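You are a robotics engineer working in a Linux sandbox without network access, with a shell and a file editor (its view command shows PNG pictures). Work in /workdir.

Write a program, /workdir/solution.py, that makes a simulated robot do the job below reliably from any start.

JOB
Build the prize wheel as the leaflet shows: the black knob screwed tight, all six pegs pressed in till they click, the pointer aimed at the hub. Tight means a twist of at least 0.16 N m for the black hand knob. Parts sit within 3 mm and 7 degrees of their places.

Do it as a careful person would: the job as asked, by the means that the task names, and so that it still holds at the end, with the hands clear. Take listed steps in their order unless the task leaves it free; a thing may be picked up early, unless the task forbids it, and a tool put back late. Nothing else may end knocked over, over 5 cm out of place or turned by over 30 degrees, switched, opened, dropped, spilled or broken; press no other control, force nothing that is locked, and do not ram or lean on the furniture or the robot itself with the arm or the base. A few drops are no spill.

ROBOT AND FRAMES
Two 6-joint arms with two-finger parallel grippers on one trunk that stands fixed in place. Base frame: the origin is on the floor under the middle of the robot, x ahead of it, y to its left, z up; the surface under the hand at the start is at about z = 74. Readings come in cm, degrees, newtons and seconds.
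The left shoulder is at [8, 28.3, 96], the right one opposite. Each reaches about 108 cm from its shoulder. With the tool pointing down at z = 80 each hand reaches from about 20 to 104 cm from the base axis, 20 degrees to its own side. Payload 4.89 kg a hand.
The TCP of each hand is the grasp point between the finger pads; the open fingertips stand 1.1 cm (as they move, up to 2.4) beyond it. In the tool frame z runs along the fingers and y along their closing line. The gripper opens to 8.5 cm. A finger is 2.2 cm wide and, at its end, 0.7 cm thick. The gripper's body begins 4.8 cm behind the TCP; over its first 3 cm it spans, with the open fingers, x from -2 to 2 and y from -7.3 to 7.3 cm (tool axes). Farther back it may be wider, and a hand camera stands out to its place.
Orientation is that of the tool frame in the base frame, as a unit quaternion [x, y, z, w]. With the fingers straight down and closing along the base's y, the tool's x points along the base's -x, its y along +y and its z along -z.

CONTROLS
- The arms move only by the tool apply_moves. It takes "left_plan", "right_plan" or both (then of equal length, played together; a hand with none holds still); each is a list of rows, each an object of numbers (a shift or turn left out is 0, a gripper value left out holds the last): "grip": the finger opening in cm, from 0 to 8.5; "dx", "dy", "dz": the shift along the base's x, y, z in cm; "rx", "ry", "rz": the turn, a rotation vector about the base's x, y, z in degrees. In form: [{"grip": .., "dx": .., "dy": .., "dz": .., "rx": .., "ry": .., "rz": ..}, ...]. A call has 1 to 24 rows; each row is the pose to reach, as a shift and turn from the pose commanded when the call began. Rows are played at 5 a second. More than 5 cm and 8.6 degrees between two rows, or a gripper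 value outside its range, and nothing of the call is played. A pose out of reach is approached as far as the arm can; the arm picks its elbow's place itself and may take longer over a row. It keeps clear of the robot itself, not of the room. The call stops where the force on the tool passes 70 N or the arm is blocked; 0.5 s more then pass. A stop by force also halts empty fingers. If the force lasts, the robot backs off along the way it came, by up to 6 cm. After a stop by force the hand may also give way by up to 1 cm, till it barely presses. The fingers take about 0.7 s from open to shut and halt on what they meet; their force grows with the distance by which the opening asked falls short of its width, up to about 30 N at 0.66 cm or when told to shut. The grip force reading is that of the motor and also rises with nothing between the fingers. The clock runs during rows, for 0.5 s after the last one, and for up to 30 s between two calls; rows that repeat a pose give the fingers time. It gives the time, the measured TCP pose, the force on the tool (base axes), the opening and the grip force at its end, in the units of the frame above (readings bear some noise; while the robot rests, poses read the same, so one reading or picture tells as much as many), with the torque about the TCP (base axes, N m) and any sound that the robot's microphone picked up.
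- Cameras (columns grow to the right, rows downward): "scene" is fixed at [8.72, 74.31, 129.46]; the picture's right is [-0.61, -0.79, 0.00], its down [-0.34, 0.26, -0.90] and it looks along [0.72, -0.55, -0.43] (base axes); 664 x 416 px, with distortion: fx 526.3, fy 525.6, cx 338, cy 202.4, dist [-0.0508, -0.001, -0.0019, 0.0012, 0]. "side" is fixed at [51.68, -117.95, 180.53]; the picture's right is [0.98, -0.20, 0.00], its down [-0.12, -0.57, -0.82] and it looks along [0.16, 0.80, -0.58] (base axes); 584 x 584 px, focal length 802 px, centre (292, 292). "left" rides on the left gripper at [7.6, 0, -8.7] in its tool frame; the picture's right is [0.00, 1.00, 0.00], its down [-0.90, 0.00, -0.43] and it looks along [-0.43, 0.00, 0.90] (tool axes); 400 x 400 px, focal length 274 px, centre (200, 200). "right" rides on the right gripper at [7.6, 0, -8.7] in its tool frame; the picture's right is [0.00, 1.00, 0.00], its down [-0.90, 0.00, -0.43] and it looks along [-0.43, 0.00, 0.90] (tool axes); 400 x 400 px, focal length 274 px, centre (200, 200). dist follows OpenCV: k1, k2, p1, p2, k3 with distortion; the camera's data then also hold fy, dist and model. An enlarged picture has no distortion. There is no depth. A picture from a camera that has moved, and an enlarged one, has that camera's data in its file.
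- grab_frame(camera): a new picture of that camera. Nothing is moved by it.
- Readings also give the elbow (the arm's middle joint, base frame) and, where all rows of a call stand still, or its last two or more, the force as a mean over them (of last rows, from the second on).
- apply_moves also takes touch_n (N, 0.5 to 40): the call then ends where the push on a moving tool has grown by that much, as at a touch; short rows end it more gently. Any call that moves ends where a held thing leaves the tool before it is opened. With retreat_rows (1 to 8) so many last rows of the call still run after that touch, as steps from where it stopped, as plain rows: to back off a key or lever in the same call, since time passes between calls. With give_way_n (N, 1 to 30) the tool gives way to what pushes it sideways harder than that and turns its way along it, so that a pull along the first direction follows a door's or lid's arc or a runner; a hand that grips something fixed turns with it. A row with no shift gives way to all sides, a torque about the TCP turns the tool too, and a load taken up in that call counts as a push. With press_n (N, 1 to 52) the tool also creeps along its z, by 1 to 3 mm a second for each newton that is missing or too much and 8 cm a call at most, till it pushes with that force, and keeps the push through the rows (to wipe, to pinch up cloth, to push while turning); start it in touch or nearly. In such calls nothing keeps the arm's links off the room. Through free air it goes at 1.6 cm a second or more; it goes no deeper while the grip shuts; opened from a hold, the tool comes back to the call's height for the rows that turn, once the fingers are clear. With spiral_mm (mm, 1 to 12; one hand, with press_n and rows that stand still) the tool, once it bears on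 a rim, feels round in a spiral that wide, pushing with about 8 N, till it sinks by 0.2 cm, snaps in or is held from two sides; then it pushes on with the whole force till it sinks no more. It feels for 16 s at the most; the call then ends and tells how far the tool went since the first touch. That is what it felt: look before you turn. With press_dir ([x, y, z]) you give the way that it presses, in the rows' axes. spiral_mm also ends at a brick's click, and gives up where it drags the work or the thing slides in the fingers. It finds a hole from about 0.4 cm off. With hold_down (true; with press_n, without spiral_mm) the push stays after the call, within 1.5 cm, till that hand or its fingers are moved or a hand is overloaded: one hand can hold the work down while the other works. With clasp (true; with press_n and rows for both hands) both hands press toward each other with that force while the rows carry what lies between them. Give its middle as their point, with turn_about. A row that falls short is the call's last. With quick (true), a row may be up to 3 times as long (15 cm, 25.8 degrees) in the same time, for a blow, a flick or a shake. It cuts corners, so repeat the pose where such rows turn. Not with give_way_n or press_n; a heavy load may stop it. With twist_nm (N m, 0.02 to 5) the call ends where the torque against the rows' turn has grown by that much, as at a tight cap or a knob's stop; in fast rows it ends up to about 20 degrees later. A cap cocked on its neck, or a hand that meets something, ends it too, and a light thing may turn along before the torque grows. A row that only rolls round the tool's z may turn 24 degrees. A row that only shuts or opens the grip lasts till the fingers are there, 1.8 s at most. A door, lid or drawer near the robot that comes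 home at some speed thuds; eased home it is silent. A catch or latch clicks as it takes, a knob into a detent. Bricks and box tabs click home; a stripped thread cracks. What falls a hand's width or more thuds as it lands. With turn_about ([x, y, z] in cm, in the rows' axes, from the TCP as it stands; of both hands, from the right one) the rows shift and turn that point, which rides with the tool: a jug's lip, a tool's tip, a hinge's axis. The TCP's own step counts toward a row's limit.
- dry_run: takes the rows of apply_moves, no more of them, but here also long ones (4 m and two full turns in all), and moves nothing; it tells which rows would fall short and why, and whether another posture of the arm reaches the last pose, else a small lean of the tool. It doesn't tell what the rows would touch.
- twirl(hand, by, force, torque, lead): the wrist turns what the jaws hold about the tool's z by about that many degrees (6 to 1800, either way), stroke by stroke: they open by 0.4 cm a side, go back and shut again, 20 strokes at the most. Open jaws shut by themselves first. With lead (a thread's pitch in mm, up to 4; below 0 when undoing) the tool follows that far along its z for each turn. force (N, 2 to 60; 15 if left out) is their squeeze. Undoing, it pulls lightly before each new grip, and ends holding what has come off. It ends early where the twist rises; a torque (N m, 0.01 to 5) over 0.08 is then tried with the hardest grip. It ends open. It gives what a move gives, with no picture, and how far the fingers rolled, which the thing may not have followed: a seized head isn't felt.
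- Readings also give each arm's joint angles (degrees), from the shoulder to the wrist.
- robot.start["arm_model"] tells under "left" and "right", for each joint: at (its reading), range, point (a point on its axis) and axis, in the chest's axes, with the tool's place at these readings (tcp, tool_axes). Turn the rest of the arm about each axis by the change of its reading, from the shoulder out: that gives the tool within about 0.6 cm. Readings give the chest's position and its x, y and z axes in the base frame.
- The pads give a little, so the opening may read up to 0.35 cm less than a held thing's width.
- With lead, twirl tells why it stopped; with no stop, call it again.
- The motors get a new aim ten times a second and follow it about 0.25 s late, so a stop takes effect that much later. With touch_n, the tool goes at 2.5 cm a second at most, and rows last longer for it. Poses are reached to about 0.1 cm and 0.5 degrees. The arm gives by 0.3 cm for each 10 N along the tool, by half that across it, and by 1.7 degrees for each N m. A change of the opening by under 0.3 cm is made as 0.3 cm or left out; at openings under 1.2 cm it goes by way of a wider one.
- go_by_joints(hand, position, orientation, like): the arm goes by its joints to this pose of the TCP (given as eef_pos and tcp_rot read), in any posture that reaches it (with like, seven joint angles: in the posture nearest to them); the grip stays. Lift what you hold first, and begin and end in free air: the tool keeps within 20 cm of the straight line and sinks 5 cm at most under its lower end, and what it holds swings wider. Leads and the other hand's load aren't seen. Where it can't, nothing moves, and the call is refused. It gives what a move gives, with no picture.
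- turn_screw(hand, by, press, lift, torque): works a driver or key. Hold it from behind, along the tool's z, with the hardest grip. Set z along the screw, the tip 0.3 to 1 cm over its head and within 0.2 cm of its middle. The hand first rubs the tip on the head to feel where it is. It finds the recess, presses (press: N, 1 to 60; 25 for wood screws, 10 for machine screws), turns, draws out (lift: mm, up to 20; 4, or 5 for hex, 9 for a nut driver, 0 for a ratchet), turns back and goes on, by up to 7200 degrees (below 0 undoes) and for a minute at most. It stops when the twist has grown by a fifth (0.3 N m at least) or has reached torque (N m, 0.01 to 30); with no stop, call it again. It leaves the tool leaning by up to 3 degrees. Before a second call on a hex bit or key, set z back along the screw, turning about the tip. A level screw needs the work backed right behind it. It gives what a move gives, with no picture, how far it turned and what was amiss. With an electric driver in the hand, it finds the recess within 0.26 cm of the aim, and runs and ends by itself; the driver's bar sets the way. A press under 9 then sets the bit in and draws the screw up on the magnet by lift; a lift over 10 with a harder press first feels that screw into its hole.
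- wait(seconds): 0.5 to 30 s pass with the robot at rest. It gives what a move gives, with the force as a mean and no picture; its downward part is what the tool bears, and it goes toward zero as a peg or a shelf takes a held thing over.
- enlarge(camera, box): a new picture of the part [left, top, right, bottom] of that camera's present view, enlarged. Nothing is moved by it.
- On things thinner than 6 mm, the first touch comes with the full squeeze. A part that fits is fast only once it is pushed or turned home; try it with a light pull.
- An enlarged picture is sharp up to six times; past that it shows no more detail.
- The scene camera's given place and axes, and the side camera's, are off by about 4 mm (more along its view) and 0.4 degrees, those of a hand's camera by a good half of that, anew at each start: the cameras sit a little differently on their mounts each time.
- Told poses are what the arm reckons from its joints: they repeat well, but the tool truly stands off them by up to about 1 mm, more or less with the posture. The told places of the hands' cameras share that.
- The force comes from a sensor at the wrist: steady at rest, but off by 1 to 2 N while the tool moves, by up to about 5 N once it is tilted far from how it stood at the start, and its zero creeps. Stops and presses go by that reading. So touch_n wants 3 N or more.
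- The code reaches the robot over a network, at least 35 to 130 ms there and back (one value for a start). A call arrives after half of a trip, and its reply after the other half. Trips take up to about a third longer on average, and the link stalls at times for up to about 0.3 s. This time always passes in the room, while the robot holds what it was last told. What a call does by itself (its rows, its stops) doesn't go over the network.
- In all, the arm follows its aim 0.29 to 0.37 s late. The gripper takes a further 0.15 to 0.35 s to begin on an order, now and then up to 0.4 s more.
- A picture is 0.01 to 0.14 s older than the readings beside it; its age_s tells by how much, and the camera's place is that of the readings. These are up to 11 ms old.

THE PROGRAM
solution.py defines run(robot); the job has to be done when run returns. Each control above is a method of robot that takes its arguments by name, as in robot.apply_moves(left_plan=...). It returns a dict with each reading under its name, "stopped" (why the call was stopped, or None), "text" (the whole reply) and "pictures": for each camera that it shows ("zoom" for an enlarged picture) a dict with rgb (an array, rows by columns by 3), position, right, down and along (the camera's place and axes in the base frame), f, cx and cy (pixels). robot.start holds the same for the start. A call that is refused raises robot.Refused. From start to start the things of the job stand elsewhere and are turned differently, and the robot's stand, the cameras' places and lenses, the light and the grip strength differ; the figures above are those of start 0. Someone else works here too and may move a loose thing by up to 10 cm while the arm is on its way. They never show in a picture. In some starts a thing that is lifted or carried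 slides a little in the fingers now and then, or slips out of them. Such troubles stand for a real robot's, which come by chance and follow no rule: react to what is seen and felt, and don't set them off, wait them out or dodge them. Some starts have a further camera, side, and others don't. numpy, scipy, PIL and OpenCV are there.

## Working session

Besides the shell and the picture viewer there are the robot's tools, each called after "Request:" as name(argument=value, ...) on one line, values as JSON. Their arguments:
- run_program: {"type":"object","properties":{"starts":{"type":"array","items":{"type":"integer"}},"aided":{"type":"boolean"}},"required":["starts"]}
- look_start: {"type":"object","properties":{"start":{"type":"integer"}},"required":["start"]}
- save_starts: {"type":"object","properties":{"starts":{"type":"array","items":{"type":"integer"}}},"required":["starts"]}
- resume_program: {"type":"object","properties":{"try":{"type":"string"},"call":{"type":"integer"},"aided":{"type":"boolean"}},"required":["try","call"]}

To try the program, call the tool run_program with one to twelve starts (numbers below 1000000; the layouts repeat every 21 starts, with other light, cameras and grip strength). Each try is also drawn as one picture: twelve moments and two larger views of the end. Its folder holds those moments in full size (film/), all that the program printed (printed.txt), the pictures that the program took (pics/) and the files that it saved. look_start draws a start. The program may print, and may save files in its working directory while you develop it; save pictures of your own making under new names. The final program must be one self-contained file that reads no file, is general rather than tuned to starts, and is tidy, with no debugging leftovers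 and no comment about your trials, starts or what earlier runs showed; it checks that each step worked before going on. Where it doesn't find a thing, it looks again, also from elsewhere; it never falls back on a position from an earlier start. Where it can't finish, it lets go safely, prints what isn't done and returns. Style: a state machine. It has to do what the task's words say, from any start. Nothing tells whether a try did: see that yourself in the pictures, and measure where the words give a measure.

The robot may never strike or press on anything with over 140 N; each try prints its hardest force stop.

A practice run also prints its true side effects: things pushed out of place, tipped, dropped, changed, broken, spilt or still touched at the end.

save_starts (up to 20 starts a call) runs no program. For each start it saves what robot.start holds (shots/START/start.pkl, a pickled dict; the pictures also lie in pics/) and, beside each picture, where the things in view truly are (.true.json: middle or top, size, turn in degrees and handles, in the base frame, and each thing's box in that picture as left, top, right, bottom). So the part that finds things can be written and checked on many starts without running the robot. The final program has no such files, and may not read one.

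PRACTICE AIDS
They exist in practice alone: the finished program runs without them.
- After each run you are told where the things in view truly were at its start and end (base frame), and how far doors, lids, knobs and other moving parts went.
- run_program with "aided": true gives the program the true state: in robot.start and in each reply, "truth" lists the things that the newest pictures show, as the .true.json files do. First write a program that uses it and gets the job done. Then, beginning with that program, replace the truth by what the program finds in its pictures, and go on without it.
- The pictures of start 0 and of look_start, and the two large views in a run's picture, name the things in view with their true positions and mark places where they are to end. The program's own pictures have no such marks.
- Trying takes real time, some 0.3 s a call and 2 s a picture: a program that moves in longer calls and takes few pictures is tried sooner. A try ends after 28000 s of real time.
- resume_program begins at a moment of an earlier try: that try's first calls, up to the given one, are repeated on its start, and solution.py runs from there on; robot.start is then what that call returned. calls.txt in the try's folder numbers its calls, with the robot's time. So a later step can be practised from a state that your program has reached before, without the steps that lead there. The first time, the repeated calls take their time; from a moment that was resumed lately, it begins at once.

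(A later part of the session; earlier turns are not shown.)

Request:
run_program(starts=[36,39,40])

```text
start 36: the program ran to its end; ended at 830 s after 393 calls; force stops 0; side effects: none; picture: runs/033_start36/film.png
truly, at the start (base frame, cm): walnut wheel base middle [81.4, 5.9, 77.6], turned -94.0 degrees; white bearing disc middle [65.0, 37.0, 74.4], turned -177.0 degrees; rainbow wheel middle [81.2, 31.9, 75.4], turned 98.0 degrees; thick brass washer middle [88.5, -21.5, 76.3], turned -90.0 degrees; square pointer post middle [88.5, -11.3, 77.3], turned -90.0 degrees; red pointer middle [88.7, -16.4, 76.6], turned 4.0 degrees; white wheel peg middle [71.2, -13.4, 76.2], turned -90.0 degrees; white wheel peg middle [75.8, -13.4, 76.2], turned -90.0 degrees; white wheel peg middle [71.2, -18.0, 76.2], turned -90.0 degrees; white wheel peg middle [75.8, -18.0, 76.2], turned -90.0 degrees; white wheel peg middle [71.2, -22.6, 76.2], turned -90.0 degrees; white wheel peg middle [75.8, -22.6, 76.2], turned -90.0 degrees; black hand knob middle [65.7, 9.2, 75.3], turned -167.0 degrees; leaflet middle [110.2, 16.3, 87.3], turned -108.0 degrees; gold ball finial middle [68.5, 57.0, 75.1], turned -90.0 degrees
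truly, at the end (base frame, cm): walnut wheel base middle [81.4, 5.8, 77.6], turned -94.0 degrees; white bearing disc middle [81.6, 7.7, 76.4], turned 150.0 degrees; rainbow wheel middle [81.6, 7.7, 78.2], turned -94.0 degrees; thick brass washer middle [81.6, 7.7, 79.8], turned -94.0 degrees; square pointer post middle [80.8, -3.5, 77.2], turned -4.0 degrees; red pointer middle [80.8, -3.1, 79.1], turned -94.0 degrees; white wheel peg middle [87.7, 3.6, 78.4], turned -56.0 degrees; white wheel peg middle [88.2, 10.9, 78.4], turned -81.0 degrees; white wheel peg middle [82.1, 15.1, 78.4], turned -64.0 degrees; white wheel peg middle [81.0, 0.3, 78.4], turned -81.0 degrees; white wheel peg middle [75.5, 11.9, 78.4], turned -78.0 degrees; white wheel peg middle [74.9, 4.5, 78.4], turned -66.0 degrees; black hand knob middle [81.5, 7.7, 81.5], turned -144.0 degrees; gold ball finial middle [68.5, 57.0, 75.1], turned -90.0 degrees; gold ball finial middle [68.5, 62.5, 75.1], turned -90.0 degrees; candy chalkboard middle [68.5, 71.3, 78.4], turned -90.0 degrees
#82 aim: the wheel slipped out of the fingers
#393 the prize wheel is built

start 39: the program ran to its end; ended at 795 s after 379 calls; force stops 0; side effects: none; picture: runs/033_start39/film.png
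truly, at the start (base frame, cm): walnut wheel base middle [86.0, 13.9, 77.6], turned -5.0 degrees; white bearing disc middle [70.1, 30.7, 74.4], turned -58.0 degrees; rainbow wheel middle [87.8, 41.1, 75.4], turned -113.0 degrees; thick brass washer middle [88.5, -11.5, 76.3], turned -90.0 degrees; square pointer post middle [88.5, -1.3, 77.3], turned -90.0 degrees; red pointer middle [88.1, -6.5, 76.6], turned 0.0 degrees; white wheel peg middle [71.2, -3.4, 76.2], turned -90.0 degrees; white wheel peg middle [75.8, -3.4, 76.2], turned -90.0 degrees; white wheel peg middle [71.2, -8.0, 76.2], turned -90.0 degrees; white wheel peg middle [75.8, -8.0, 76.2], turned -90.0 degrees; white wheel peg middle [71.2, -12.6, 76.2], turned -90.0 degrees; white wheel peg middle [75.8, -12.6, 76.2], turned -90.0 degrees; black hand knob middle [65.6, 7.1, 75.3], turned -10.0 degrees
truly, at the end (base frame, cm): walnut wheel base middle [85.9, 13.8, 77.6], turned -7.0 degrees; white bearing disc middle [84.0, 14.0, 76.4], turned -64.0 degrees; rainbow wheel middle [84.0, 14.0, 78.2], turned -5.0 degrees; thick brass washer middle [84.0, 14.0, 79.8], turned -111.0 degrees; square pointer post middle [95.1, 12.7, 77.2], turned -97.0 degrees; red pointer middle [94.8, 12.8, 79.1], turned -6.0 degrees; white wheel peg middle [79.8, 8.0, 78.4], turned -94.0 degrees; white wheel peg middle [88.3, 20.1, 78.4], turned -43.0 degrees; white wheel peg middle [80.9, 20.8, 78.4], turned -64.0 degrees; white wheel peg middle [76.7, 14.7, 78.4], turned -66.0 degrees; white wheel peg middle [91.4, 13.4, 78.4], turned -66.0 degrees; white wheel peg middle [87.1, 7.3, 78.4], turned -66.0 degrees; black hand knob middle [84.0, 14.1, 81.5], turned 0.0 degrees
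#266 aim: the peg slipped out of the fingers
#379 the prize wheel is built

start 40: the program ran to its end; ended at 806 s after 388 calls; force stops 0; side effects: none; picture: runs/033_start40/film.png
truly, at the start (base frame, cm): walnut wheel base middle [83.6, 8.2, 77.6], turned -92.0 degrees; white bearing disc middle [66.3, 15.8, 74.4], turned -151.0 degrees; rainbow wheel middle [79.4, 40.1, 75.4], turned 140.0 degrees; thick brass washer middle [83.5, -21.5, 76.3], turned -90.0 degrees; square pointer post middle [83.5, -11.3, 77.3], turned -90.0 degrees; red pointer middle [83.9, -16.4, 76.6], turned 4.0 degrees; white wheel peg middle [66.2, -13.4, 76.2], turned -90.0 degrees; white wheel peg middle [70.8, -13.4, 76.2], turned -90.0 degrees; white wheel peg middle [66.2, -18.0, 76.2], turned -90.0 degrees; white wheel peg middle [70.8, -18.0, 76.2], turned -90.0 degrees; white wheel peg middle [66.2, -22.6, 76.2], turned -90.0 degrees; white wheel peg middle [70.8, -22.6, 76.2], turned -90.0 degrees; black hand knob middle [66.1, 5.1, 75.3], turned -16.0 degrees; gold ball finial middle [63.5, 57.0, 75.1], turned -90.0 degrees
truly, at the end (base frame, cm): walnut wheel base middle [83.5, 8.2, 77.6], turned -93.0 degrees; white bearing disc middle [83.6, 10.0, 76.4], turned -154.0 degrees; rainbow wheel middle [83.6, 10.1, 78.2], turned -93.0 degrees; thick brass washer middle [83.6, 10.1, 79.8], turned -63.0 degrees; square pointer post middle [83.1, -1.1, 77.2], turned -3.0 degrees; red pointer middle [83.1, -0.7, 79.1], turned -93.0 degrees; white wheel peg middle [90.2, 13.4, 78.4], turned -63.0 degrees; white wheel peg middle [89.8, 6.0, 78.4], turned -64.0 degrees; white wheel peg middle [84.0, 17.4, 78.4], turned -47.0 degrees;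 white wheel peg middle [77.4, 14.1, 78.4], turned -78.0 degrees; white wheel peg middle [77.0, 6.7, 78.4], turned -65.0 degrees; white wheel peg middle [83.2, 2.7, 78.4], turned -65.0 degrees; black hand knob middle [83.6, 10.1, 81.5], turned -27.0 degrees; gold ball finial middle [63.5, 57.0, 75.1], turned -90.0 degrees; gold ball finial middle [63.5, 62.5, 75.1], turned -90.0 degrees; candy chalkboard middle [63.5, 71.3, 78.4], turned -90.0 degrees
#388 the prize wheel is built
```

```bash
cd /workdir && python3 dev/brief.py '033_*' | cut -c1-200; grep -h -A4 "== click" runs/033_*/log.txt | grep press_n | cut -c1-170
```

```text
## 033_start36

disc: l#58 l-0 g-0.01
whee: l#79 l0 DROP#82 !!aim: the wheel slipped out of the fingers <recover>
whee: l#96 l0 g0.02 w+0
wash: r#121 l3 g-0.04 w-0
knob: l#142 l-0 tw 0.22 0.26 w-0
peg: l#230 l-0 g0.44 <click> snap w+0
peg: l#249 l-0 g0.45 <click> snap w+0
peg: r#270 l-0 g0.49 <click> snap w-0
peg: l#292 l0 g0.45 <click> snap w+2
peg: r#314 l-0 g0.41 <click> snap w+1
peg: r#334 l0 g0.46 <click> snap w+1
post:
post: r#359 l-0 g-0.04 w-0
poin: r#378 l-0 g0.07 g0.06 w-0 !!the prize wheel is built
## 033_start39

disc: l#50 l0 g0.03
whee: l#70 l0 g0.01 w+0
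wash: r#93 l14 g-0.06 w+0
knob: l#114 l0 tw 0.14 0.18 0.21 0.25 w+2
peg: l#203 l0 g0.47 <click> snap w+0
peg: l#223 l-0 g0.47 <click> snap w+0
peg: l#242 l-0 g0.34 <click> snap w+1
peg: r#263 l0 DROP#266 !!aim: the peg slipped out of the fingers <recover>
peg: r#284 l-0 g0.46 <click> snap w+0
peg: l#306 l0 g0.39 <click> snap w+2
peg: l#326 l-0 g0.40 <click> snap w+1
post: l#345 l9 g0.17 g0.17 g0.16 g0.16 g0.16 g0.16 w+1
poin: l#368 l14 g-0.05 w+1 !!the prize wheel is built
## 033_start40

disc: l#62 l-0 g-0.02
whee: l#82 l-0 g-0.02 w+0
wash: r#106 l5 g-0.02 w-0
knob: l#128 l-0 tw 0.19 0.23 0.24 0.27 w+0
peg: l#218 l3 g0.50 <click> snap w+0
peg: l#238 l-0 g0.49 <click> snap w+0
peg: r#260 l-0 g0.52 <click> snap w-0
peg: l#283 l-0 g0.43 <click> snap w+1
peg: r#305 l-0 g0.51 <click> snap w-0
peg: l#328 l0 g0.47 <click> snap w-1
post:
post: r#355 l-0 g0.00 w-1
poin: r#374 l-0 g-0.07 w-0 !!the prize wheel is built
   #237 t555 l {'press_n': 12} [87.73 3.60 6.24 y-19.8 l0.1] F[-1.   0.3 10.6] T[0.14, 0.03, -0.02] o1.27  ['heard: snap']
   #256 t588 l {'press_n': 12} [88.23 10.94 6.29 y-18.9 l-0.2] F[ 0.3 -1.1 10.7] T[0.01, 0.01, 0.01] o1.27  ['heard: snap']
   #277 t627 r {'press_n': 12} [81.21 0.35 6.28 y25.7 l0.0] F[ 2.3 -0.1  9.9] T[0.05, 0.05, -0.03] o1.25  ['heard: snap']
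   #300 t672 l {'press_n': 12} [81.90 15.08 6.29 y-3.0 l0.6] F[-0.1  0.1 10.8] T[0.01, -0.06, -0.01] o1.27  ['heard: snap']
   #322 t713 r {'press_n': 12} [74.96 4.28 6.30 y26.8 l0.0] F[-0.7 -1.7 10.8] T[0.05, 0.23, 0.01] o1.27  ['heard: snap']
   #342 t746 r {'press_n': 12} [75.35 11.79 6.31 y12.7 l0.3] F[ 0.1 -1.2  9.1] T[0.0, 0.14, 0.0] o1.27  ['heard: snap']
   #211 t509 l {'press_n': 12} [91.33 13.25 6.33 y-7.5 l0.5] F[-1.1  0.2 10.8] T[0.04, 0.1, -0.02] o1.29  ['heard: snap']
   #230 t541 l {'press_n': 12} [87.04 7.35 6.30 y-21.6 l0.2] F[-0.1  1.4 10.6] T[0.09, 0.02, -0.03] o1.23  ['heard: snap']
   #250 t574 l {'press_n': 12} [88.45 20.01 6.18 y-6.5 l-0.2] F[-1.1 -0.9 11.2] T[-0.04, 0.02, -0.04] o1.29  ['heard: snap']
   #291 t641 r {'press_n': 12} [79.71 8.04 6.31 y22.8 l0.2] F[-1.8 -1.7 10.4] T[0.07, -0.02, -0.02] o1.29  ['heard: snap']
   #314 t685 l {'press_n': 12} [80.98 20.83 6.26 y-5.0 l1.2] F[-1.3  1.8 10.5] T[-0.02, 0.0, -0.06] o1.29  ['heard: snap']
   #333 t717 l {'press_n': 12} [76.63 14.76 6.29 y-6.3 l0.3] F[-2.1  0.5 11.4] T[0.01, 0.11, -0.04] o1.29  ['heard: snap']
   #226 t525 l {'press_n': 12} [89.70 6.17 6.37 y-17.7 l3.3] F[-0.4  1.4 10. ] T[0.09, 0.08, -0.01] o1.24  ['heard: snap']
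   #246 t559 l {'press_n': 12} [90.07 13.43 6.33 y-17.2 l0.2] F[-0.8 -0.5  9.3] T[0.05, 0.08, -0.02] o1.24  ['heard: snap']
   #268 t599 r {'press_n': 12} [83.33 2.72 6.41 y26.9 l0.5] F[ 0.8 -0.5 10.8] T[0.01, -0.03, 0.0] o1.27  ['heard: snap']
   #291 t642 l {'press_n': 12} [83.83 17.42 6.37 y-1.8 l0.1] F[-0.4 -1.3  9.5] T[0.11, 0.04, -0.03] o1.24  ['heard: snap']
   #313 t680 r {'press_n': 12} [76.97 6.70 6.29 y27.0 l-0.2] F[-2.4 -1.6 11.5] T[0.02, 0.04, -0.01] o1.27  ['heard: snap']
   #336 t723 l {'press_n': 12} [77.30 14.14 6.38 y-18.5 l0.3] F[-1.6  0.  10.6] T[0.14, 0.15, -0.01] o1.27  ['heard: snap']
```

Request:
run_program(starts=[42,43,44,45,46,47,48,49,50,51,52,53])

```text
start 42: the program ran to its end; ended at 772 s after 370 calls; force stops 0; side effects: none; picture: runs/034_start42/film.png
truly, at the start (base frame, cm): walnut wheel base middle [86.4, 18.4, 77.6], turned -108.0 degrees; white bearing disc middle [66.5, 35.2, 74.4], turned 145.0 degrees; rainbow wheel middle [85.4, 54.4, 75.4], turned 4.0 degrees; thick brass washer middle [88.5, -11.5, 76.3], turned -90.0 degrees; square pointer post middle [88.5, -1.3, 77.3], turned -90.0 degrees; red pointer middle [88.1, -6.5, 76.6], turned 0.0 degrees; white wheel peg middle [71.2, -3.4, 76.2], turned -90.0 degrees; white wheel peg middle [75.8, -3.4, 76.2], turned -90.0 degrees; white wheel peg middle [71.2, -8.0, 76.2], turned -90.0 degrees; white wheel peg middle [75.8, -8.0, 76.2], turned -90.0 degrees; white wheel peg middle [71.2, -12.6, 76.2], turned -90.0 degrees; white wheel peg middle [75.8, -12.6, 76.2], turned -90.0 degrees; black hand knob middle [68.5, 12.1, 75.3], turned -141.0 degrees
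truly, at the end (base frame, cm): walnut wheel base middle [86.4, 18.4, 77.6], turned -109.0 degrees; white bearing disc middle [87.0, 20.2, 76.4], turned 141.0 degrees; rainbow wheel middle [87.0, 20.2, 78.2], turned -106.0 degrees; thick brass washer middle [87.0, 20.2, 79.8], turned -31.0 degrees; square pointer post middle [83.4, 9.6, 77.2], turned -19.0 degrees; red pointer middle [83.5, 10.0, 79.1], turned -109.0 degrees; white wheel peg middle [85.0, 13.1, 78.4], turned -76.0 degrees; white wheel peg middle [92.2, 14.9, 78.4], turned -62.0 degrees; white wheel peg middle [81.8, 25.5, 78.5], turned -63.0 degrees; white wheel peg middle [89.0, 27.3, 78.4], turned -45.0 degrees; white wheel peg middle [94.2, 22.0, 78.4], turned -45.0 degrees; white wheel peg middle [79.9, 18.4, 78.4], turned -62.0 degrees; black hand knob middle [87.0, 20.2, 81.5], turned -100.0 degrees; gold ball finial middle [68.5, 67.0, 75.1], turned -90.0 degrees; gold ball finial middle [68.5, 72.5, 75.1], turned -90.0 degrees
#68 pick: the wheel is not where it was
#370 the prize wheel is built

start 43: the program ran to its end; ended at 838 s after 394 calls; force stops 0; side effects: none; picture: runs/034_start43/film.png
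truly, at the start (base frame, cm): walnut wheel base middle [82.0, 11.5, 77.6], turned -93.0 degrees; white bearing disc middle [68.7, 34.3, 74.4], turned 69.0 degrees; rainbow wheel middle [90.7, 37.7, 75.4], turned -95.0 degrees; thick brass washer middle [88.5, -16.5, 76.3], turned -90.0 degrees; square pointer post middle [88.5, -6.3, 77.3], turned -90.0 degrees; red pointer middle [88.9, -12.0, 76.6], turned 3.0 degrees; white wheel peg middle [71.2, -8.4, 76.2], turned -90.0 degrees; white wheel peg middle [75.8, -8.4, 76.2], turned -90.0 degrees; white wheel peg middle [71.2, -13.0, 76.2], turned -90.0 degrees; white wheel peg middle [75.8, -13.0, 76.2], turned -90.0 degrees; white wheel peg middle [71.2, -17.6, 76.2], turned -90.0 degrees; white wheel peg middle [75.8, -17.6, 76.2], turned -90.0 degrees; black hand knob middle [60.9, 3.1, 75.3], turned -146.0 degrees
truly, at the end (base frame, cm): walnut wheel base middle [82.0, 11.5, 77.6], turned -94.0 degrees; white bearing disc middle [82.1, 13.3, 76.4], turned 51.0 degrees; rainbow wheel middle [82.1, 13.4, 78.2], turned -95.0 degrees; thick brass washer middle [82.1, 13.4, 79.8], turned -125.0 degrees; square pointer post middle [81.4, 2.2, 77.2], turned -4.0 degrees; red pointer middle [81.4, 2.5, 79.1], turned -93.0 degrees; white wheel peg middle [88.8, 16.5, 78.4], turned -64.0 degrees; white wheel peg middle [81.6, 6.0, 78.4], turned -65.0 degrees; white wheel peg middle [88.2, 9.2, 78.4], turned -65.0 degrees; white wheel peg middle [76.1, 17.6, 78.4], turned -48.0 degrees; white wheel peg middle [82.7, 20.7, 78.4], turned -64.0 degrees; white wheel peg middle [75.5, 10.2, 78.4], turned -80.0 degrees; black hand knob middle [82.1, 13.4, 81.5], turned -147.0 degrees; gold ball finial middle [68.5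, 62.0, 75.1], turned -90.0 degrees; gold ball finial middle [68.5, 67.5, 75.1], turned -90.0 degrees; candy chalkboard middle [68.5, 76.3, 78.4], turned -90.0 degrees
#259 aim: the peg slipped out of the fingers
#394 the prize wheel is built

start 44: the program ran to its end; ended at 739 s after 352 calls; force stops 0; side effects: none; picture: runs/034_start44/film.png
truly, at the start (base frame, cm): walnut wheel base middle [86.5, 15.8, 77.6], turned -176.0 degrees; white bearing disc middle [73.4, 36.7, 74.4], turned 16.0 degrees; rainbow wheel middle [88.1, 45.7, 75.4], turned 171.0 degrees; thick brass washer middle [88.5, -11.5, 76.3], turned -90.0 degrees; square pointer post middle [88.5, -1.3, 77.3], turned -90.0 degrees; red pointer middle [88.5, -5.6, 76.6], turned -4.0 degrees; white wheel peg middle [71.2, -3.4, 76.2], turned -90.0 degrees; white wheel peg middle [75.8, -3.4, 76.2], turned -90.0 degrees; white wheel peg middle [71.2, -8.0, 76.2], turned -90.0 degrees; white wheel peg middle [75.8, -8.0, 76.2], turned -90.0 degrees; white wheel peg middle [71.2, -12.6, 76.2], turned -90.0 degrees; white wheel peg middle [75.8, -12.6, 76.2], turned -90.0 degrees; black hand knob middle [68.3, 15.3, 75.3], turned -150.0 degrees; gold ball finial middle [68.5, 67.0, 75.1], turned -90.0 degrees; orange candy cup middle [77.5, 70.0, 75.7], turned -90.0 degrees
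truly, at the end (base frame, cm): walnut wheel base middle [86.4, 15.8, 77.6], turned -178.0 degrees; white bearing disc middle [88.3, 15.9, 76.4], turned 3.0 degrees; rainbow wheel middle [88.3, 15.9, 78.2], turned -178.0 degrees; thick brass washer middle [88.3, 15.9, 79.8], turned -58.0 degrees; square pointer post middle [77.1, 15.6, 77.2], turned -88.0 degrees; red pointer middle [77.5, 15.6, 79.1], turned -178.0 degrees; white wheel peg middle [92.2, 9.6, 78.4], turned -74.0 degrees; white wheel peg middle [84.9, 9.4, 78.4], turned -74.0 degrees; white wheel peg middle [80.9, 15.6, 78.4], turned -75.0 degrees; white wheel peg middle [91.8, 22.4, 78.4], turned -43.0 degrees; white wheel peg middle [95.7, 16.2, 78.4], turned -72.0 degrees; white wheel peg middle [84.4, 22.2, 78.4], turned -72.0 degrees; black hand knob middle [88.3, 15.9, 81.5], turned -109.0 degrees; gold ball finial middle [68.5, 67.0, 75.1], turned -90.0 degrees; gold ball finial middle [68.5, 72.5, 75.1], turned -90.0 degrees
#352 the prize wheel is built

start 45: the program ran to its end; ended at 820 s after 390 calls; force stops 0; side effects: none; picture: runs/034_start45/film.png
truly, at the start (base frame, cm): walnut wheel base middle [87.0, 4.1, 77.6], turned -92.0 degrees; white bearing disc middle [67.1, 12.7, 74.4], turned 119.0 degrees; rainbow wheel middle [77.4, 30.9, 75.4], turned 11.0 degrees; thick brass washer middle [88.5, -25.9, 76.3], turned -89.0 degrees; square pointer post middle [88.5, -16.3, 77.3], turned -90.0 degrees; red pointer middle [88.1, -21.5, 76.6], turned 0.0 degrees; white wheel peg middle [71.2, -18.4, 76.2], turned -90.0 degrees; white wheel peg middle [75.8, -18.4, 76.2], turned -90.0 degrees; white wheel peg middle [71.2, -23.0, 76.2], turned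 -90.0 degrees; white wheel peg middle [75.8, -23.0, 76.2], turned -90.0 degrees; white wheel peg middle [71.2, -27.6, 76.2], turned -90.0 degrees; white wheel peg middle [75.8, -27.6, 76.2], turned -90.0 degrees; black hand knob middle [68.9, 2.1, 75.3], turned 132.0 degrees; gold ball finial middle [68.5, 52.0, 75.1], turned -90.0 degrees
truly, at the end (base frame, cm): walnut wheel base middle [86.9, 4.2, 77.6], turned -93.0 degrees; white bearing disc middle [87.1, 6.1, 76.4], turned 115.0 degrees; rainbow wheel middle [87.0, 6.1, 78.2], turned -94.0 degrees; thick brass washer middle [87.0, 6.1, 79.8], turned -4.0 degrees; square pointer post middle [86.5, -5.1, 77.2], turned -3.0 degrees; red pointer middle [86.6, -4.8, 79.1], turned -92.0 degrees; white wheel peg middle [93.2, 1.9, 78.5], turned -80.0 degrees; white wheel peg middle [87.6, 13.4, 78.5], turned -79.0 degrees; white wheel peg middle [93.7, 9.3, 78.5], turned -79.0 degrees; white wheel peg middle [80.4, 2.8, 78.4], turned -67.0 degrees; white wheel peg middle [86.5, -1.3, 78.4], turned -82.0 degrees; white wheel peg middle [80.9, 10.2, 78.4], turned -66.0 degrees; black hand knob middle [87.0, 6.1, 81.5], turned -137.0 degrees; gold ball finial middle [68.5, 52.0, 75.1], turned -90.0 degrees; orange candy cup middle [77.5, 55.0, 75.7], turned -90.0 degrees
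#390 the prize wheel is built

start 46: the program ran to its end; ended at 827 s after 386 calls; force stops 0; side effects: none; picture: runs/034_start46/film.png
truly, at the start (base frame, cm): walnut wheel base middle [82.7, 9.7, 77.6], turned -100.0 degrees; white bearing disc middle [60.6, 33.4, 74.4], turned 18.0 degrees; rainbow wheel middle [77.6, 39.0, 75.4], turned -11.0 degrees; thick brass washer middle [83.5, -21.5, 76.3], turned -90.0 degrees; square pointer post middle [83.5, -11.3, 77.3], turned -90.0 degrees; red pointer middle [83.1, -16.5, 76.6], turned 0.0 degrees; white wheel peg middle [66.2, -13.4, 76.2], turned -90.0 degrees; white wheel peg middle [70.8, -13.4, 76.2], turned -90.0 degrees; white wheel peg middle [66.2, -18.0, 76.2], turned -90.0 degrees; white wheel peg middle [70.8, -18.0, 76.2], turned -90.0 degrees; white wheel peg middle [66.2, -22.6, 76.2], turned -90.0 degrees; white wheel peg middle [70.8, -22.6, 76.2], turned -90.0 degrees; black hand knob middle [64.2, 1.5, 75.3], turned -34.0 degrees
truly, at the end (base frame, cm): walnut wheel base middle [82.6, 9.7, 77.6], turned -104.0 degrees; white bearing disc middle [83.0, 11.5, 76.4], turned 5.0 degrees; rainbow wheel middle [83.0, 11.5, 78.2], turned -103.0 degrees; thick brass washer middle [83.0, 11.5, 79.8], turned -103.0 degrees; square pointer post middle [80.4, 0.7, 77.2], turned -14.0 degrees; red pointer middle [80.5, 1.0, 79.1], turned -104.0 degrees; white wheel peg middle [77.6, 16.6, 78.4], turned -73.0 degrees; white wheel peg middle [90.1, 13.7, 78.4], turned -73.0 degrees; white wheel peg middle [84.7, 18.7, 78.4], turned -73.0 degrees; white wheel peg middle [75.9, 9.4, 78.4], turned -73.0 degrees; white wheel peg middle [88.4, 6.5, 78.4], turned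 -59.0 degrees; white wheel peg middle [81.3, 4.3, 78.4], turned -59.0 degrees; black hand knob middle [83.0, 11.5, 81.5], turned -41.0 degrees; gold ball finial middle [63.5, 57.0, 75.1], turned -90.0 degrees; gold ball finial middle [63.5, 62.5, 75.1], turned -90.0 degrees; candy chalkboard middle [63.5, 71.3, 78.4], turned -90.0 degrees
#386 the prize wheel is built

start 47: the program ran to its end; ended at 795 s after 369 calls; force stops 0; side effects: none; picture: runs/034_start47/film.png
truly, at the start (base frame, cm): walnut wheel base middle [86.5, 4.4, 77.6], turned -98.0 degrees; white bearing disc middle [66.7, 32.5, 74.4], turned -134.0 degrees; rainbow wheel middle [87.5, 37.0, 75.4], turned -136.0 degrees; thick brass washer middle [88.5, -21.5, 76.3], turned -90.0 degrees; square pointer post middle [88.5, -11.3, 77.3], turned -90.0 degrees; red pointer middle [88.1, -16.5, 76.6], turned 0.0 degrees; white wheel peg middle [71.2, -13.4, 76.2], turned -90.0 degrees; white wheel peg middle [75.8, -13.4, 76.2], turned -90.0 degrees; white wheel peg middle [71.2, -18.0, 76.2], turned -90.0 degrees; white wheel peg middle [75.8, -18.0, 76.2], turned -90.0 degrees; white wheel peg middle [71.2, -22.6, 76.2], turned -90.0 degrees; white wheel peg middle [75.8, -22.6, 76.2], turned -90.0 degrees; black hand knob middle [68.3, 4.4, 75.3], turned 140.0 degrees; gold ball finial middle [68.5, 57.0, 75.1], turned -90.0 degrees; orange candy cup middle [77.5, 60.0, 75.7], turned -90.0 degrees; gold ball finial middle [68.5, 62.5, 75.1], turned -90.0 degrees
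truly, at the end (base frame, cm): walnut wheel base middle [86.4, 4.5, 77.6], turned -99.0 degrees; white bearing disc middle [86.7, 6.3, 76.4], turned -143.0 degrees; rainbow wheel middle [86.8, 6.3, 78.2], turned -100.0 degrees; thick brass washer middle [86.8, 6.3, 79.8], turned -130.0 degrees; square pointer post middle [85.0, -4.7, 77.2], turned -8.0 degrees; red pointer middle [85.0, -4.4, 79.1], turned -98.0 degrees; white wheel peg middle [85.5, -1.0, 78.4], turned -85.0 degrees; white wheel peg middle [93.7, 8.9, 78.4], turned -84.0 degrees; white wheel peg middle [88.0, 13.6, 78.4], turned -69.0 degrees; white wheel peg middle [79.8, 3.8, 78.4], turned -84.0 degrees; white wheel peg middle [81.1, 11.1, 78.4], turned -54.0 degrees; white wheel peg middle [92.4, 1.6, 78.4], turned -71.0 degrees; black hand knob middle [86.7, 6.3, 81.5], turned 150.0 degrees; gold ball finial middle [68.5, 57.0, 75.1], turned -90.0 degrees; gold ball finial middle [68.5, 62.5, 75.1], turned -90.0 degrees; candy chalkboard middle [68.5, 71.3, 78.4], turned -90.0 degrees
#369 the prize wheel is built

start 48: the program ran to its end; ended at 805 s after 378 calls; force stops 0; side effects: none; picture: runs/034_start48/film.png
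truly, at the start (base frame, cm): walnut wheel base middle [80.9, 7.5, 77.6], turned -70.0 degrees; white bearing disc middle [63.1, 7.8, 74.4], turned -5.0 degrees; rainbow wheel middle [75.9, 35.2, 75.4], turned -99.0 degrees; thick brass washer middle [83.7, -26.6, 76.3], turned 88.0 degrees; square pointer post middle [83.5, -16.3, 77.3], turned -90.0 degrees; red pointer middle [83.1, -21.5, 76.6], turned 0.0 degrees; white wheel peg middle [66.2, -18.4, 76.2], turned -90.0 degrees; white wheel peg middle [70.8, -18.4, 76.2], turned -90.0 degrees; white wheel peg middle [66.2, -23.0, 76.2], turned -90.0 degrees; white wheel peg middle [70.8, -23.0, 76.2], turned -90.0 degrees; white wheel peg middle [66.2, -27.6, 76.2], turned -90.0 degrees; white wheel peg middle [70.8, -27.6, 76.2], turned -90.0 degrees; black hand knob middle [64.6, -11.5, 75.3], turned 131.0 degrees
truly, at the end (base frame, cm): walnut wheel base middle [80.9, 7.4, 77.6], turned -69.0 degrees; white bearing disc middle [80.2, 9.2, 76.4], turned 1.0 degrees; rainbow wheel middle [80.2, 9.2, 78.2], turned -70.0 degrees; thick brass washer middle [80.2, 9.2, 79.8], turned 169.0 degrees; square pointer post middle [84.2, -1.2, 77.2], turned -159.0 degrees; red pointer middle [84.1, -0.9, 79.1], turned -69.0 degrees; white wheel peg middle [77.7, 16.2, 78.4], turned -84.0 degrees; white wheel peg middle [87.5, 7.9, 78.4], turned -71.0 degrees; white wheel peg middle [85.0, 14.8, 78.4], turned -55.0 degrees; white wheel peg middle [75.5, 3.6, 78.4], turned -71.0 degrees; white wheel peg middle [82.7, 2.2, 78.4], turned -72.0 degrees; white wheel peg middle [73.0, 10.5, 78.4], turned -55.0 degrees; black hand knob middle [80.2, 9.2, 81.5], turned 178.0 degrees; gold ball finial middle [63.5,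 52.0, 75.1], turned -90.0 degrees; gold ball finial middle [63.5, 57.5, 75.1], turned -90.0 degrees; candy chalkboard middle [63.5, 66.3, 78.4], turned -90.0 degrees
#378 the prize wheel is built

start 49: the program ran to its end; ended at 861 s after 421 calls; force stops 0; side effects: none; picture: runs/034_start49/film.png
truly, at the start (base frame, cm): walnut wheel base middle [80.5, -1.0, 77.6], turned -96.0 degrees; white bearing disc middle [74.6, 37.6, 74.4], turned -179.0 degrees; rainbow wheel middle [91.2, 30.7, 75.4], turned -140.0 degrees; thick brass washer middle [88.5, -26.5, 76.3], turned -90.0 degrees; square pointer post middle [88.5, -16.3, 77.3], turned -90.0 degrees; red pointer middle [88.1, -21.5, 76.6], turned 0.0 degrees; white wheel peg middle [71.2, -18.4, 76.2], turned -90.0 degrees; white wheel peg middle [75.8, -18.4, 76.2], turned -90.0 degrees; white wheel peg middle [71.2, -23.0, 76.2], turned -90.0 degrees; white wheel peg middle [75.8, -23.0, 76.2], turned -90.0 degrees; white wheel peg middle [71.2, -27.6, 76.2], turned -90.0 degrees; white wheel peg middle [75.8, -27.6, 76.2], turned -90.0 degrees; black hand knob middle [65.0, -5.4, 75.3], turned -46.0 degrees
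truly, at the end (base frame, cm): walnut wheel base middle [80.4, -1.1, 77.6], turned -98.0 degrees; white bearing disc middle [80.7, 0.8, 76.4], turned 145.0 degrees; rainbow wheel middle [80.7, 0.8, 78.2], turned -100.0 degrees; thick brass washer middle [80.7, 0.8, 79.8], turned -17.0 degrees; square pointer post middle [79.0, -10.2, 77.2], turned -8.0 degrees; red pointer middle [79.0, -9.9, 79.1], turned -98.0 degrees; white wheel peg middle [87.6, 3.4, 78.4], turned -85.0 degrees; white wheel peg middle [73.8, -1.8, 78.4], turned -85.0 degrees; white wheel peg middle [79.5, -6.5, 78.4], turned -70.0 degrees; white wheel peg middle [75.0, 5.5, 78.4], turned -83.0 degrees; white wheel peg middle [81.9, 8.1, 78.4], turned -55.0 degrees; white wheel peg middle [86.4, -3.9, 78.4], turned -71.0 degrees; black hand knob middle [80.7, 0.8, 81.5], turned -32.0 degrees; gold ball finial middle [68.5, 52.0, 75.1], turned -90.0 degrees; gold ball finial middle [68.5, 57.5, 75.1], turned -90.0 degrees; candy chalkboard middle [68.5, 66.3, 78.4], turned -90.0 degrees
#23 calibrate: the disc is not where it was
#118 aim: the wheel slipped out of the fingers
#421 the prize wheel is built

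start 50: the program ran to its end; ended at 820 s after 378 calls; force stops 0; side effects: none; picture: runs/034_start50/film.png
truly, at the start (base frame, cm): walnut wheel base middle [89.5, 21.3, 77.6], turned -80.0 degrees; white bearing disc middle [71.4, 18.0, 74.4], turned 125.0 degrees; rainbow wheel middle [84.5, 49.1, 75.4], turned 56.0 degrees; thick brass washer middle [93.1, -14.3, 76.3], turned 127.0 degrees; square pointer post middle [93.5, -1.3, 77.3], turned -90.0 degrees; red pointer middle [93.5, -5.6, 76.6], turned -3.0 degrees; white wheel peg middle [76.2, -3.4, 76.2], turned -90.0 degrees; white wheel peg middle [80.8, -3.4, 76.2], turned -90.0 degrees; white wheel peg middle [76.2, -8.0, 76.2], turned -90.0 degrees; white wheel peg middle [80.8, -8.0, 76.2], turned -90.0 degrees; white wheel peg middle [76.2, -12.6, 76.2], turned -90.0 degrees; white wheel peg middle [80.8, -12.6, 76.2], turned -90.0 degrees; black hand knob middle [84.2, 2.4, 75.3], turned 13.0 degrees; gold ball finial middle [73.5, 67.0, 75.1], turned -90.0 degrees
truly, at the end (base frame, cm): walnut wheel base middle [89.4, 21.4, 77.6], turned -82.0 degrees; white bearing disc middle [89.2, 23.2, 76.4], turned 134.0 degrees; rainbow wheel middle [89.2, 23.2, 78.2], turned -82.0 degrees; thick brass washer middle [89.2, 23.2, 79.8], turned 150.0 degrees; square pointer post middle [90.8, 12.1, 77.2], turned -172.0 degrees; red pointer middle [90.8, 12.4, 79.1], turned -82.0 degrees; white wheel peg middle [90.3, 15.9, 78.4], turned -68.0 degrees; white wheel peg middle [96.1, 20.5, 78.4], turned -84.0 degrees; white wheel peg middle [88.1, 30.5, 78.4], turned -51.0 degrees; white wheel peg middle [83.4, 18.6, 78.4], turned -53.0 degrees; white wheel peg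 middle [95.0, 27.8, 78.4], turned -37.0 degrees; white wheel peg middle [82.3, 25.9, 78.4], turned -68.0 degrees; black hand knob middle [89.2, 23.2, 81.5], turned -15.0 degrees; gold ball finial middle [73.5, 67.0, 75.1], turned -90.0 degrees
#378 the prize wheel is built

start 51: the program ran to its end; ended at 784 s after 368 calls; force stops 0; side effects: none; picture: runs/034_start51/film.png
truly, at the start (base frame, cm): walnut wheel base middle [88.2, 5.8, 77.6], turned -95.0 degrees; white bearing disc middle [70.6, 33.2, 74.4], turned 50.0 degrees; rainbow wheel middle [88.8, 34.8, 75.4], turned -151.0 degrees; thick brass washer middle [88.5, -21.5, 76.3], turned -90.0 degrees; square pointer post middle [88.5, -11.3, 77.3], turned -90.0 degrees; red pointer middle [88.1, -16.5, 76.6], turned 0.0 degrees; white wheel peg middle [71.2, -13.4, 76.2], turned -90.0 degrees; white wheel peg middle [75.8, -13.4, 76.2], turned -90.0 degrees; white wheel peg middle [71.2, -18.0, 76.2], turned -90.0 degrees; white wheel peg middle [75.8, -18.0, 76.2], turned -90.0 degrees; white wheel peg middle [71.2, -22.6, 76.2], turned -90.0 degrees; white wheel peg middle [75.8, -22.6, 76.2], turned -90.0 degrees; black hand knob middle [68.6, 1.2, 75.3], turned 158.0 degrees; gold ball finial middle [68.5, 57.0, 75.1], turned -90.0 degrees
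truly, at the end (base frame, cm): walnut wheel base middle [88.1, 5.9, 77.6], turned -97.0 degrees; white bearing disc middle [88.4, 7.8, 76.4], turned 28.0 degrees; rainbow wheel middle [88.4, 7.7, 78.2], turned -99.0 degrees; thick brass washer middle [88.4, 7.7, 79.8], turned -129.0 degrees; square pointer post middle [86.9, -3.3, 77.2], turned -7.0 degrees; red pointer middle [87.0, -3.0, 79.1], turned -97.0 degrees; white wheel peg middle [95.3, 10.4, 78.4], turned -84.0 degrees; white wheel peg middle [87.2, 0.4, 78.4], turned -55.0 degrees; white wheel peg middle [89.6, 15.0, 78.4], turned -53.0 degrees; white wheel peg middle [81.5, 5.1, 78.4], turned -84.0 degrees; white wheel peg middle [82.7, 12.4, 78.4], turned -54.0 degrees; white wheel peg middle [94.1, 3.1, 78.4], turned -85.0 degrees; black hand knob middle [88.4, 7.8, 81.5], turned 149.0 degrees; gold ball finial middle [68.5, 57.0, 75.1], turned -90.0 degrees; gold ball finial middle [68.5, 62.5, 75.1], turned -90.0 degrees; candy chalkboard middle [68.5, 71.3, 78.4], turned -90.0 degrees
#368 the prize wheel is built

start 52: the program ran to its end; ended at 777 s after 360 calls; force stops 0; side effects: none; picture: runs/034_start52/film.png
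truly, at the start (base frame, cm): walnut wheel base middle [83.4, 14.1, 77.6], turned 14.0 degrees; white bearing disc middle [68.9, 42.3, 74.4], turned -13.0 degrees; rainbow wheel middle [84.0, 38.9, 75.4], turned 81.0 degrees; thick brass washer middle [88.5, -11.5, 76.3], turned -90.0 degrees; square pointer post middle [88.5, -1.3, 77.3], turned -90.0 degrees; red pointer middle [88.2, -6.2, 76.6], turned -2.0 degrees; white wheel peg middle [71.2, -3.4, 76.2], turned -90.0 degrees; white wheel peg middle [75.8, -3.4, 76.2], turned -90.0 degrees; white wheel peg middle [71.2, -8.0, 76.2], turned -90.0 degrees; white wheel peg middle [75.8, -8.0, 76.2], turned -90.0 degrees; white wheel peg middle [71.2, -12.6, 76.2], turned -90.0 degrees; white wheel peg middle [75.8, -12.6, 76.2], turned -90.0 degrees; black hand knob middle [63.7, 5.8, 75.3], turned -144.0 degrees
truly, at the end (base frame, cm): walnut wheel base middle [83.4, 14.0, 77.6], turned 12.0 degrees; white bearing disc middle [81.5, 13.6, 76.4], turned -46.0 degrees; rainbow wheel middle [81.5, 13.6, 78.2], turned 12.0 degrees; thick brass washer middle [81.5, 13.6, 79.8], turned -108.0 degrees; square pointer post middle [92.5, 15.9, 77.2], turned -78.0 degrees; red pointer middle [92.1, 15.8, 79.1], turned 12.0 degrees; white wheel peg middle [83.8, 20.6, 78.4], turned -77.0 degrees; white wheel peg middle [88.8, 15.1, 78.5], turned -63.0 degrees; white wheel peg middle [76.6, 19.1, 78.5], turned -63.0 degrees; white wheel peg middle [74.3, 12.0, 78.4], turned -78.0 degrees; white wheel peg middle [86.5, 8.1, 78.4], turned -79.0 degrees; white wheel peg middle [79.2, 6.5, 78.4], turned -79.0 degrees; black hand knob middle [81.5, 13.6, 81.5], turned -100.0 degrees; gold ball finial middle [68.5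, 67.0, 75.1], turned -90.0 degrees
#360 the prize wheel is built

start 53: the program ran to its end; ended at 781 s after 374 calls; force stops 0; side effects: none; picture: runs/034_start53/film.png
truly, at the start (base frame, cm): walnut wheel base middle [90.3, 20.7, 77.6], turned -95.0 degrees; white bearing disc middle [71.7, 25.0, 74.4], turned -13.0 degrees; rainbow wheel middle [91.0, 51.9, 75.4], turned -28.0 degrees; thick brass washer middle [93.5, -11.5, 76.3], turned -90.0 degrees; square pointer post middle [93.5, -1.3, 77.3], turned -90.0 degrees; red pointer middle [93.1, -6.9, 76.6], turned 4.0 degrees; white wheel peg middle [76.2, -3.4, 76.2], turned -90.0 degrees; white wheel peg middle [80.8, -3.4, 76.2], turned -90.0 degrees; white wheel peg middle [76.2, -8.0, 76.2], turned -90.0 degrees; white wheel peg middle [80.8, -8.0, 76.2], turned -90.0 degrees; white wheel peg middle [76.2, -12.6, 76.2], turned -90.0 degrees; white wheel peg middle [80.8, -12.6, 76.2], turned -90.0 degrees; black hand knob middle [69.0, 4.4, 75.3], turned -15.0 degrees
truly, at the end (base frame, cm): walnut wheel base middle [90.2, 20.6, 77.6], turned -96.0 degrees; white bearing disc middle [90.4, 22.5, 76.4], turned -19.0 degrees; rainbow wheel middle [90.4, 22.5, 78.2], turned -97.0 degrees; thick brass washer middle [90.5, 22.5, 79.8], turned -111.0 degrees; square pointer post middle [89.2, 11.4, 77.2], turned 174.0 degrees; red pointer middle [89.2, 11.8, 79.1], turned -96.0 degrees; white wheel peg middle [91.3, 29.8, 78.4], turned -67.0 degrees; white wheel peg middle [89.6, 15.1, 78.4], turned -83.0 degrees; white wheel peg middle [83.7, 19.6, 78.4], turned -68.0 degrees; white wheel peg middle [84.5, 26.9, 78.4], turned -66.0 degrees; white wheel peg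 middle [97.2, 25.4, 78.4], turned -52.0 degrees; white wheel peg middle [96.4, 18.1, 78.4], turned -53.0 degrees; black hand knob middle [90.4, 22.5, 81.5], turned 28.0 degrees; gold ball finial middle [73.5, 67.0, 75.1], turned -90.0 degrees
#374 the prize wheel is built
```

```bash
cd /workdir && python3 dev/brief.py '034_*' | grep -v "^peg: .#[0-9]* l-\?[0-9]* g0.[345][0-9] <click> snap w[-+][0-9]$" | grep -v "^\(disc\|whee\|wash\|post\|poin\): .#[0-9]* l-\?[0-9]* g-\?0.0[0-9]\( w[-+][0-9]\)\?\( !!the prize.*\)\?$" | grep -v '^$' | cut -c1-160; grep -h -A4 "== click" runs/034_*/log.txt | grep -o "press_n': [0-9]*" | sort | uniq -c; cat dev/knobturn.py | head -20
```

```text
## 034_start42
whee: (v68 painted 0.02) !!pick: the wheel is not where it was <recover>
knob: l#125 l0 tw 0.18 0.19 0.22 0.25 w+0
peg: l#292 l0 g0.73 g0.69 SPIRAL#301 g0.22 <click> snap w+0
## 034_start43
 (v49 off_cloth 0.57)
knob: l#125 l0 tw 0.15 0.18 0.22 0.24 0.27 w+0
peg: l#256 l-0 DROP#259 !!aim: the peg slipped out of the fingers <recover>
poin: r#380 l0 (v385 beech 0.67) g-0.05 w-1 !!the prize wheel is built
## 034_start44
 (v27 white 0.67)
wash: l#91 l20 g0.07 g0.04 w+0
knob: l#112 l-0 tw 0.13 0.19 0.18 0.25 w+2
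## 034_start45
knob: l#129 l0 tw 0.18 0.19 0.2 0.26 w+1
post:
poin: r#371 l-0 g0.27 g0.25 g0.22 g0.22 g0.18 g0.17 w-2 !!the prize wheel is built
## 034_start46
wash: r#105 l10 g0.19 g0.12 g0.11 g0.11 g0.10 g0.10 w-0
knob: l#132 l-0 tw 0.17 0.18 0.23 0.24 0.19 0.28 w+4
poin: r#368 l0 g0.09 g0.09 g0.07 g0.07 g0.06 w+0 !!the prize wheel is built
## 034_start47
knob: l#118 l0 tw 0.17 0.22 0.27 w+0
## 034_start48
knob: l#124 l-0 tw 0.16 0.2 0.22 0.27 w-1
## 034_start49
 (v23 white 0.53) !!calibrate: the disc is not where it was <recover> (v68 off_cloth 0.50) (v68 off_cloth 0.16)
disc:
disc: l#89 l-0 g0.29 g0.28 g0.28 g0.28 g0.28 g0.28
whee: l#115 l0 DROP#118 !!aim: the wheel slipped out of the fingers <recover>
knob: r#177 l-0 tw 0.13 0.2 0.23 0.25 0.28 w+2
## 034_start50
wash: r#100 l2 <set_down>
knob: l#137 l0 tw 0.25 0.25 0.31 w+2
post: l#344 l19 g1.32 g1.31 g1.32 SPIRAL#354 g-0.08 w+0
## 034_start51
knob: l#118 l0 tw 0.15 0.2 0.21 0.19 0.3 w+2
## 034_start52
knob: l#123 l0 tw 0.2 0.23 0.25 0.28 w+2
## 034_start53
wash: r#96 l6 <set_down>
knob: l#133 l-0 tw 0.2 0.22 0.24 0.25 0.29 w+1
post: l#343 l20 (v348 dark 0.59) g-0.04 w-1
     72 press_n': 12
import glob,re,sys
for f in sorted(glob.glob('/workdir/runs/'+sys.argv[1]+'/log.txt')):
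    L=open(f).read().split('\n'); st=''; yaw=None; before=None; out=[]; y0=None
    for i,l in enumerate(L):
        if l.startswith('=='):
            st=l.split()[1]; kind=l.split()[2]
            if st=='tighten': before=yaw; out=[]; stop=False
        if 'off_cloth' in l and '->' in L[i+1] and float(re.search(r' q(\S+)',l)[1])>.6:
            yaw=float(re.search(r'y(\S+)',L[i+1])[1])
            if st=='check' and kind=='knob' and before is not None:
                print(f.split('/')[-2], 'base turned %+.1f'%((yaw-before+180)%360-180), 'hand %.0f'%(y1-y0), ' '.join(out)); before=None
        if st=='tighten' and l.startswith('   #'):
            y=float(re.search(r' y(\S+)',l)[1])
            if 'torque grew' in l: stop=True; y0=y
            if stop and re.search(r'o3\.[2-5]',l): out.append(re.search(r'T\[[^\]]*, (\S+)\]',l)[1]); y1=y
```

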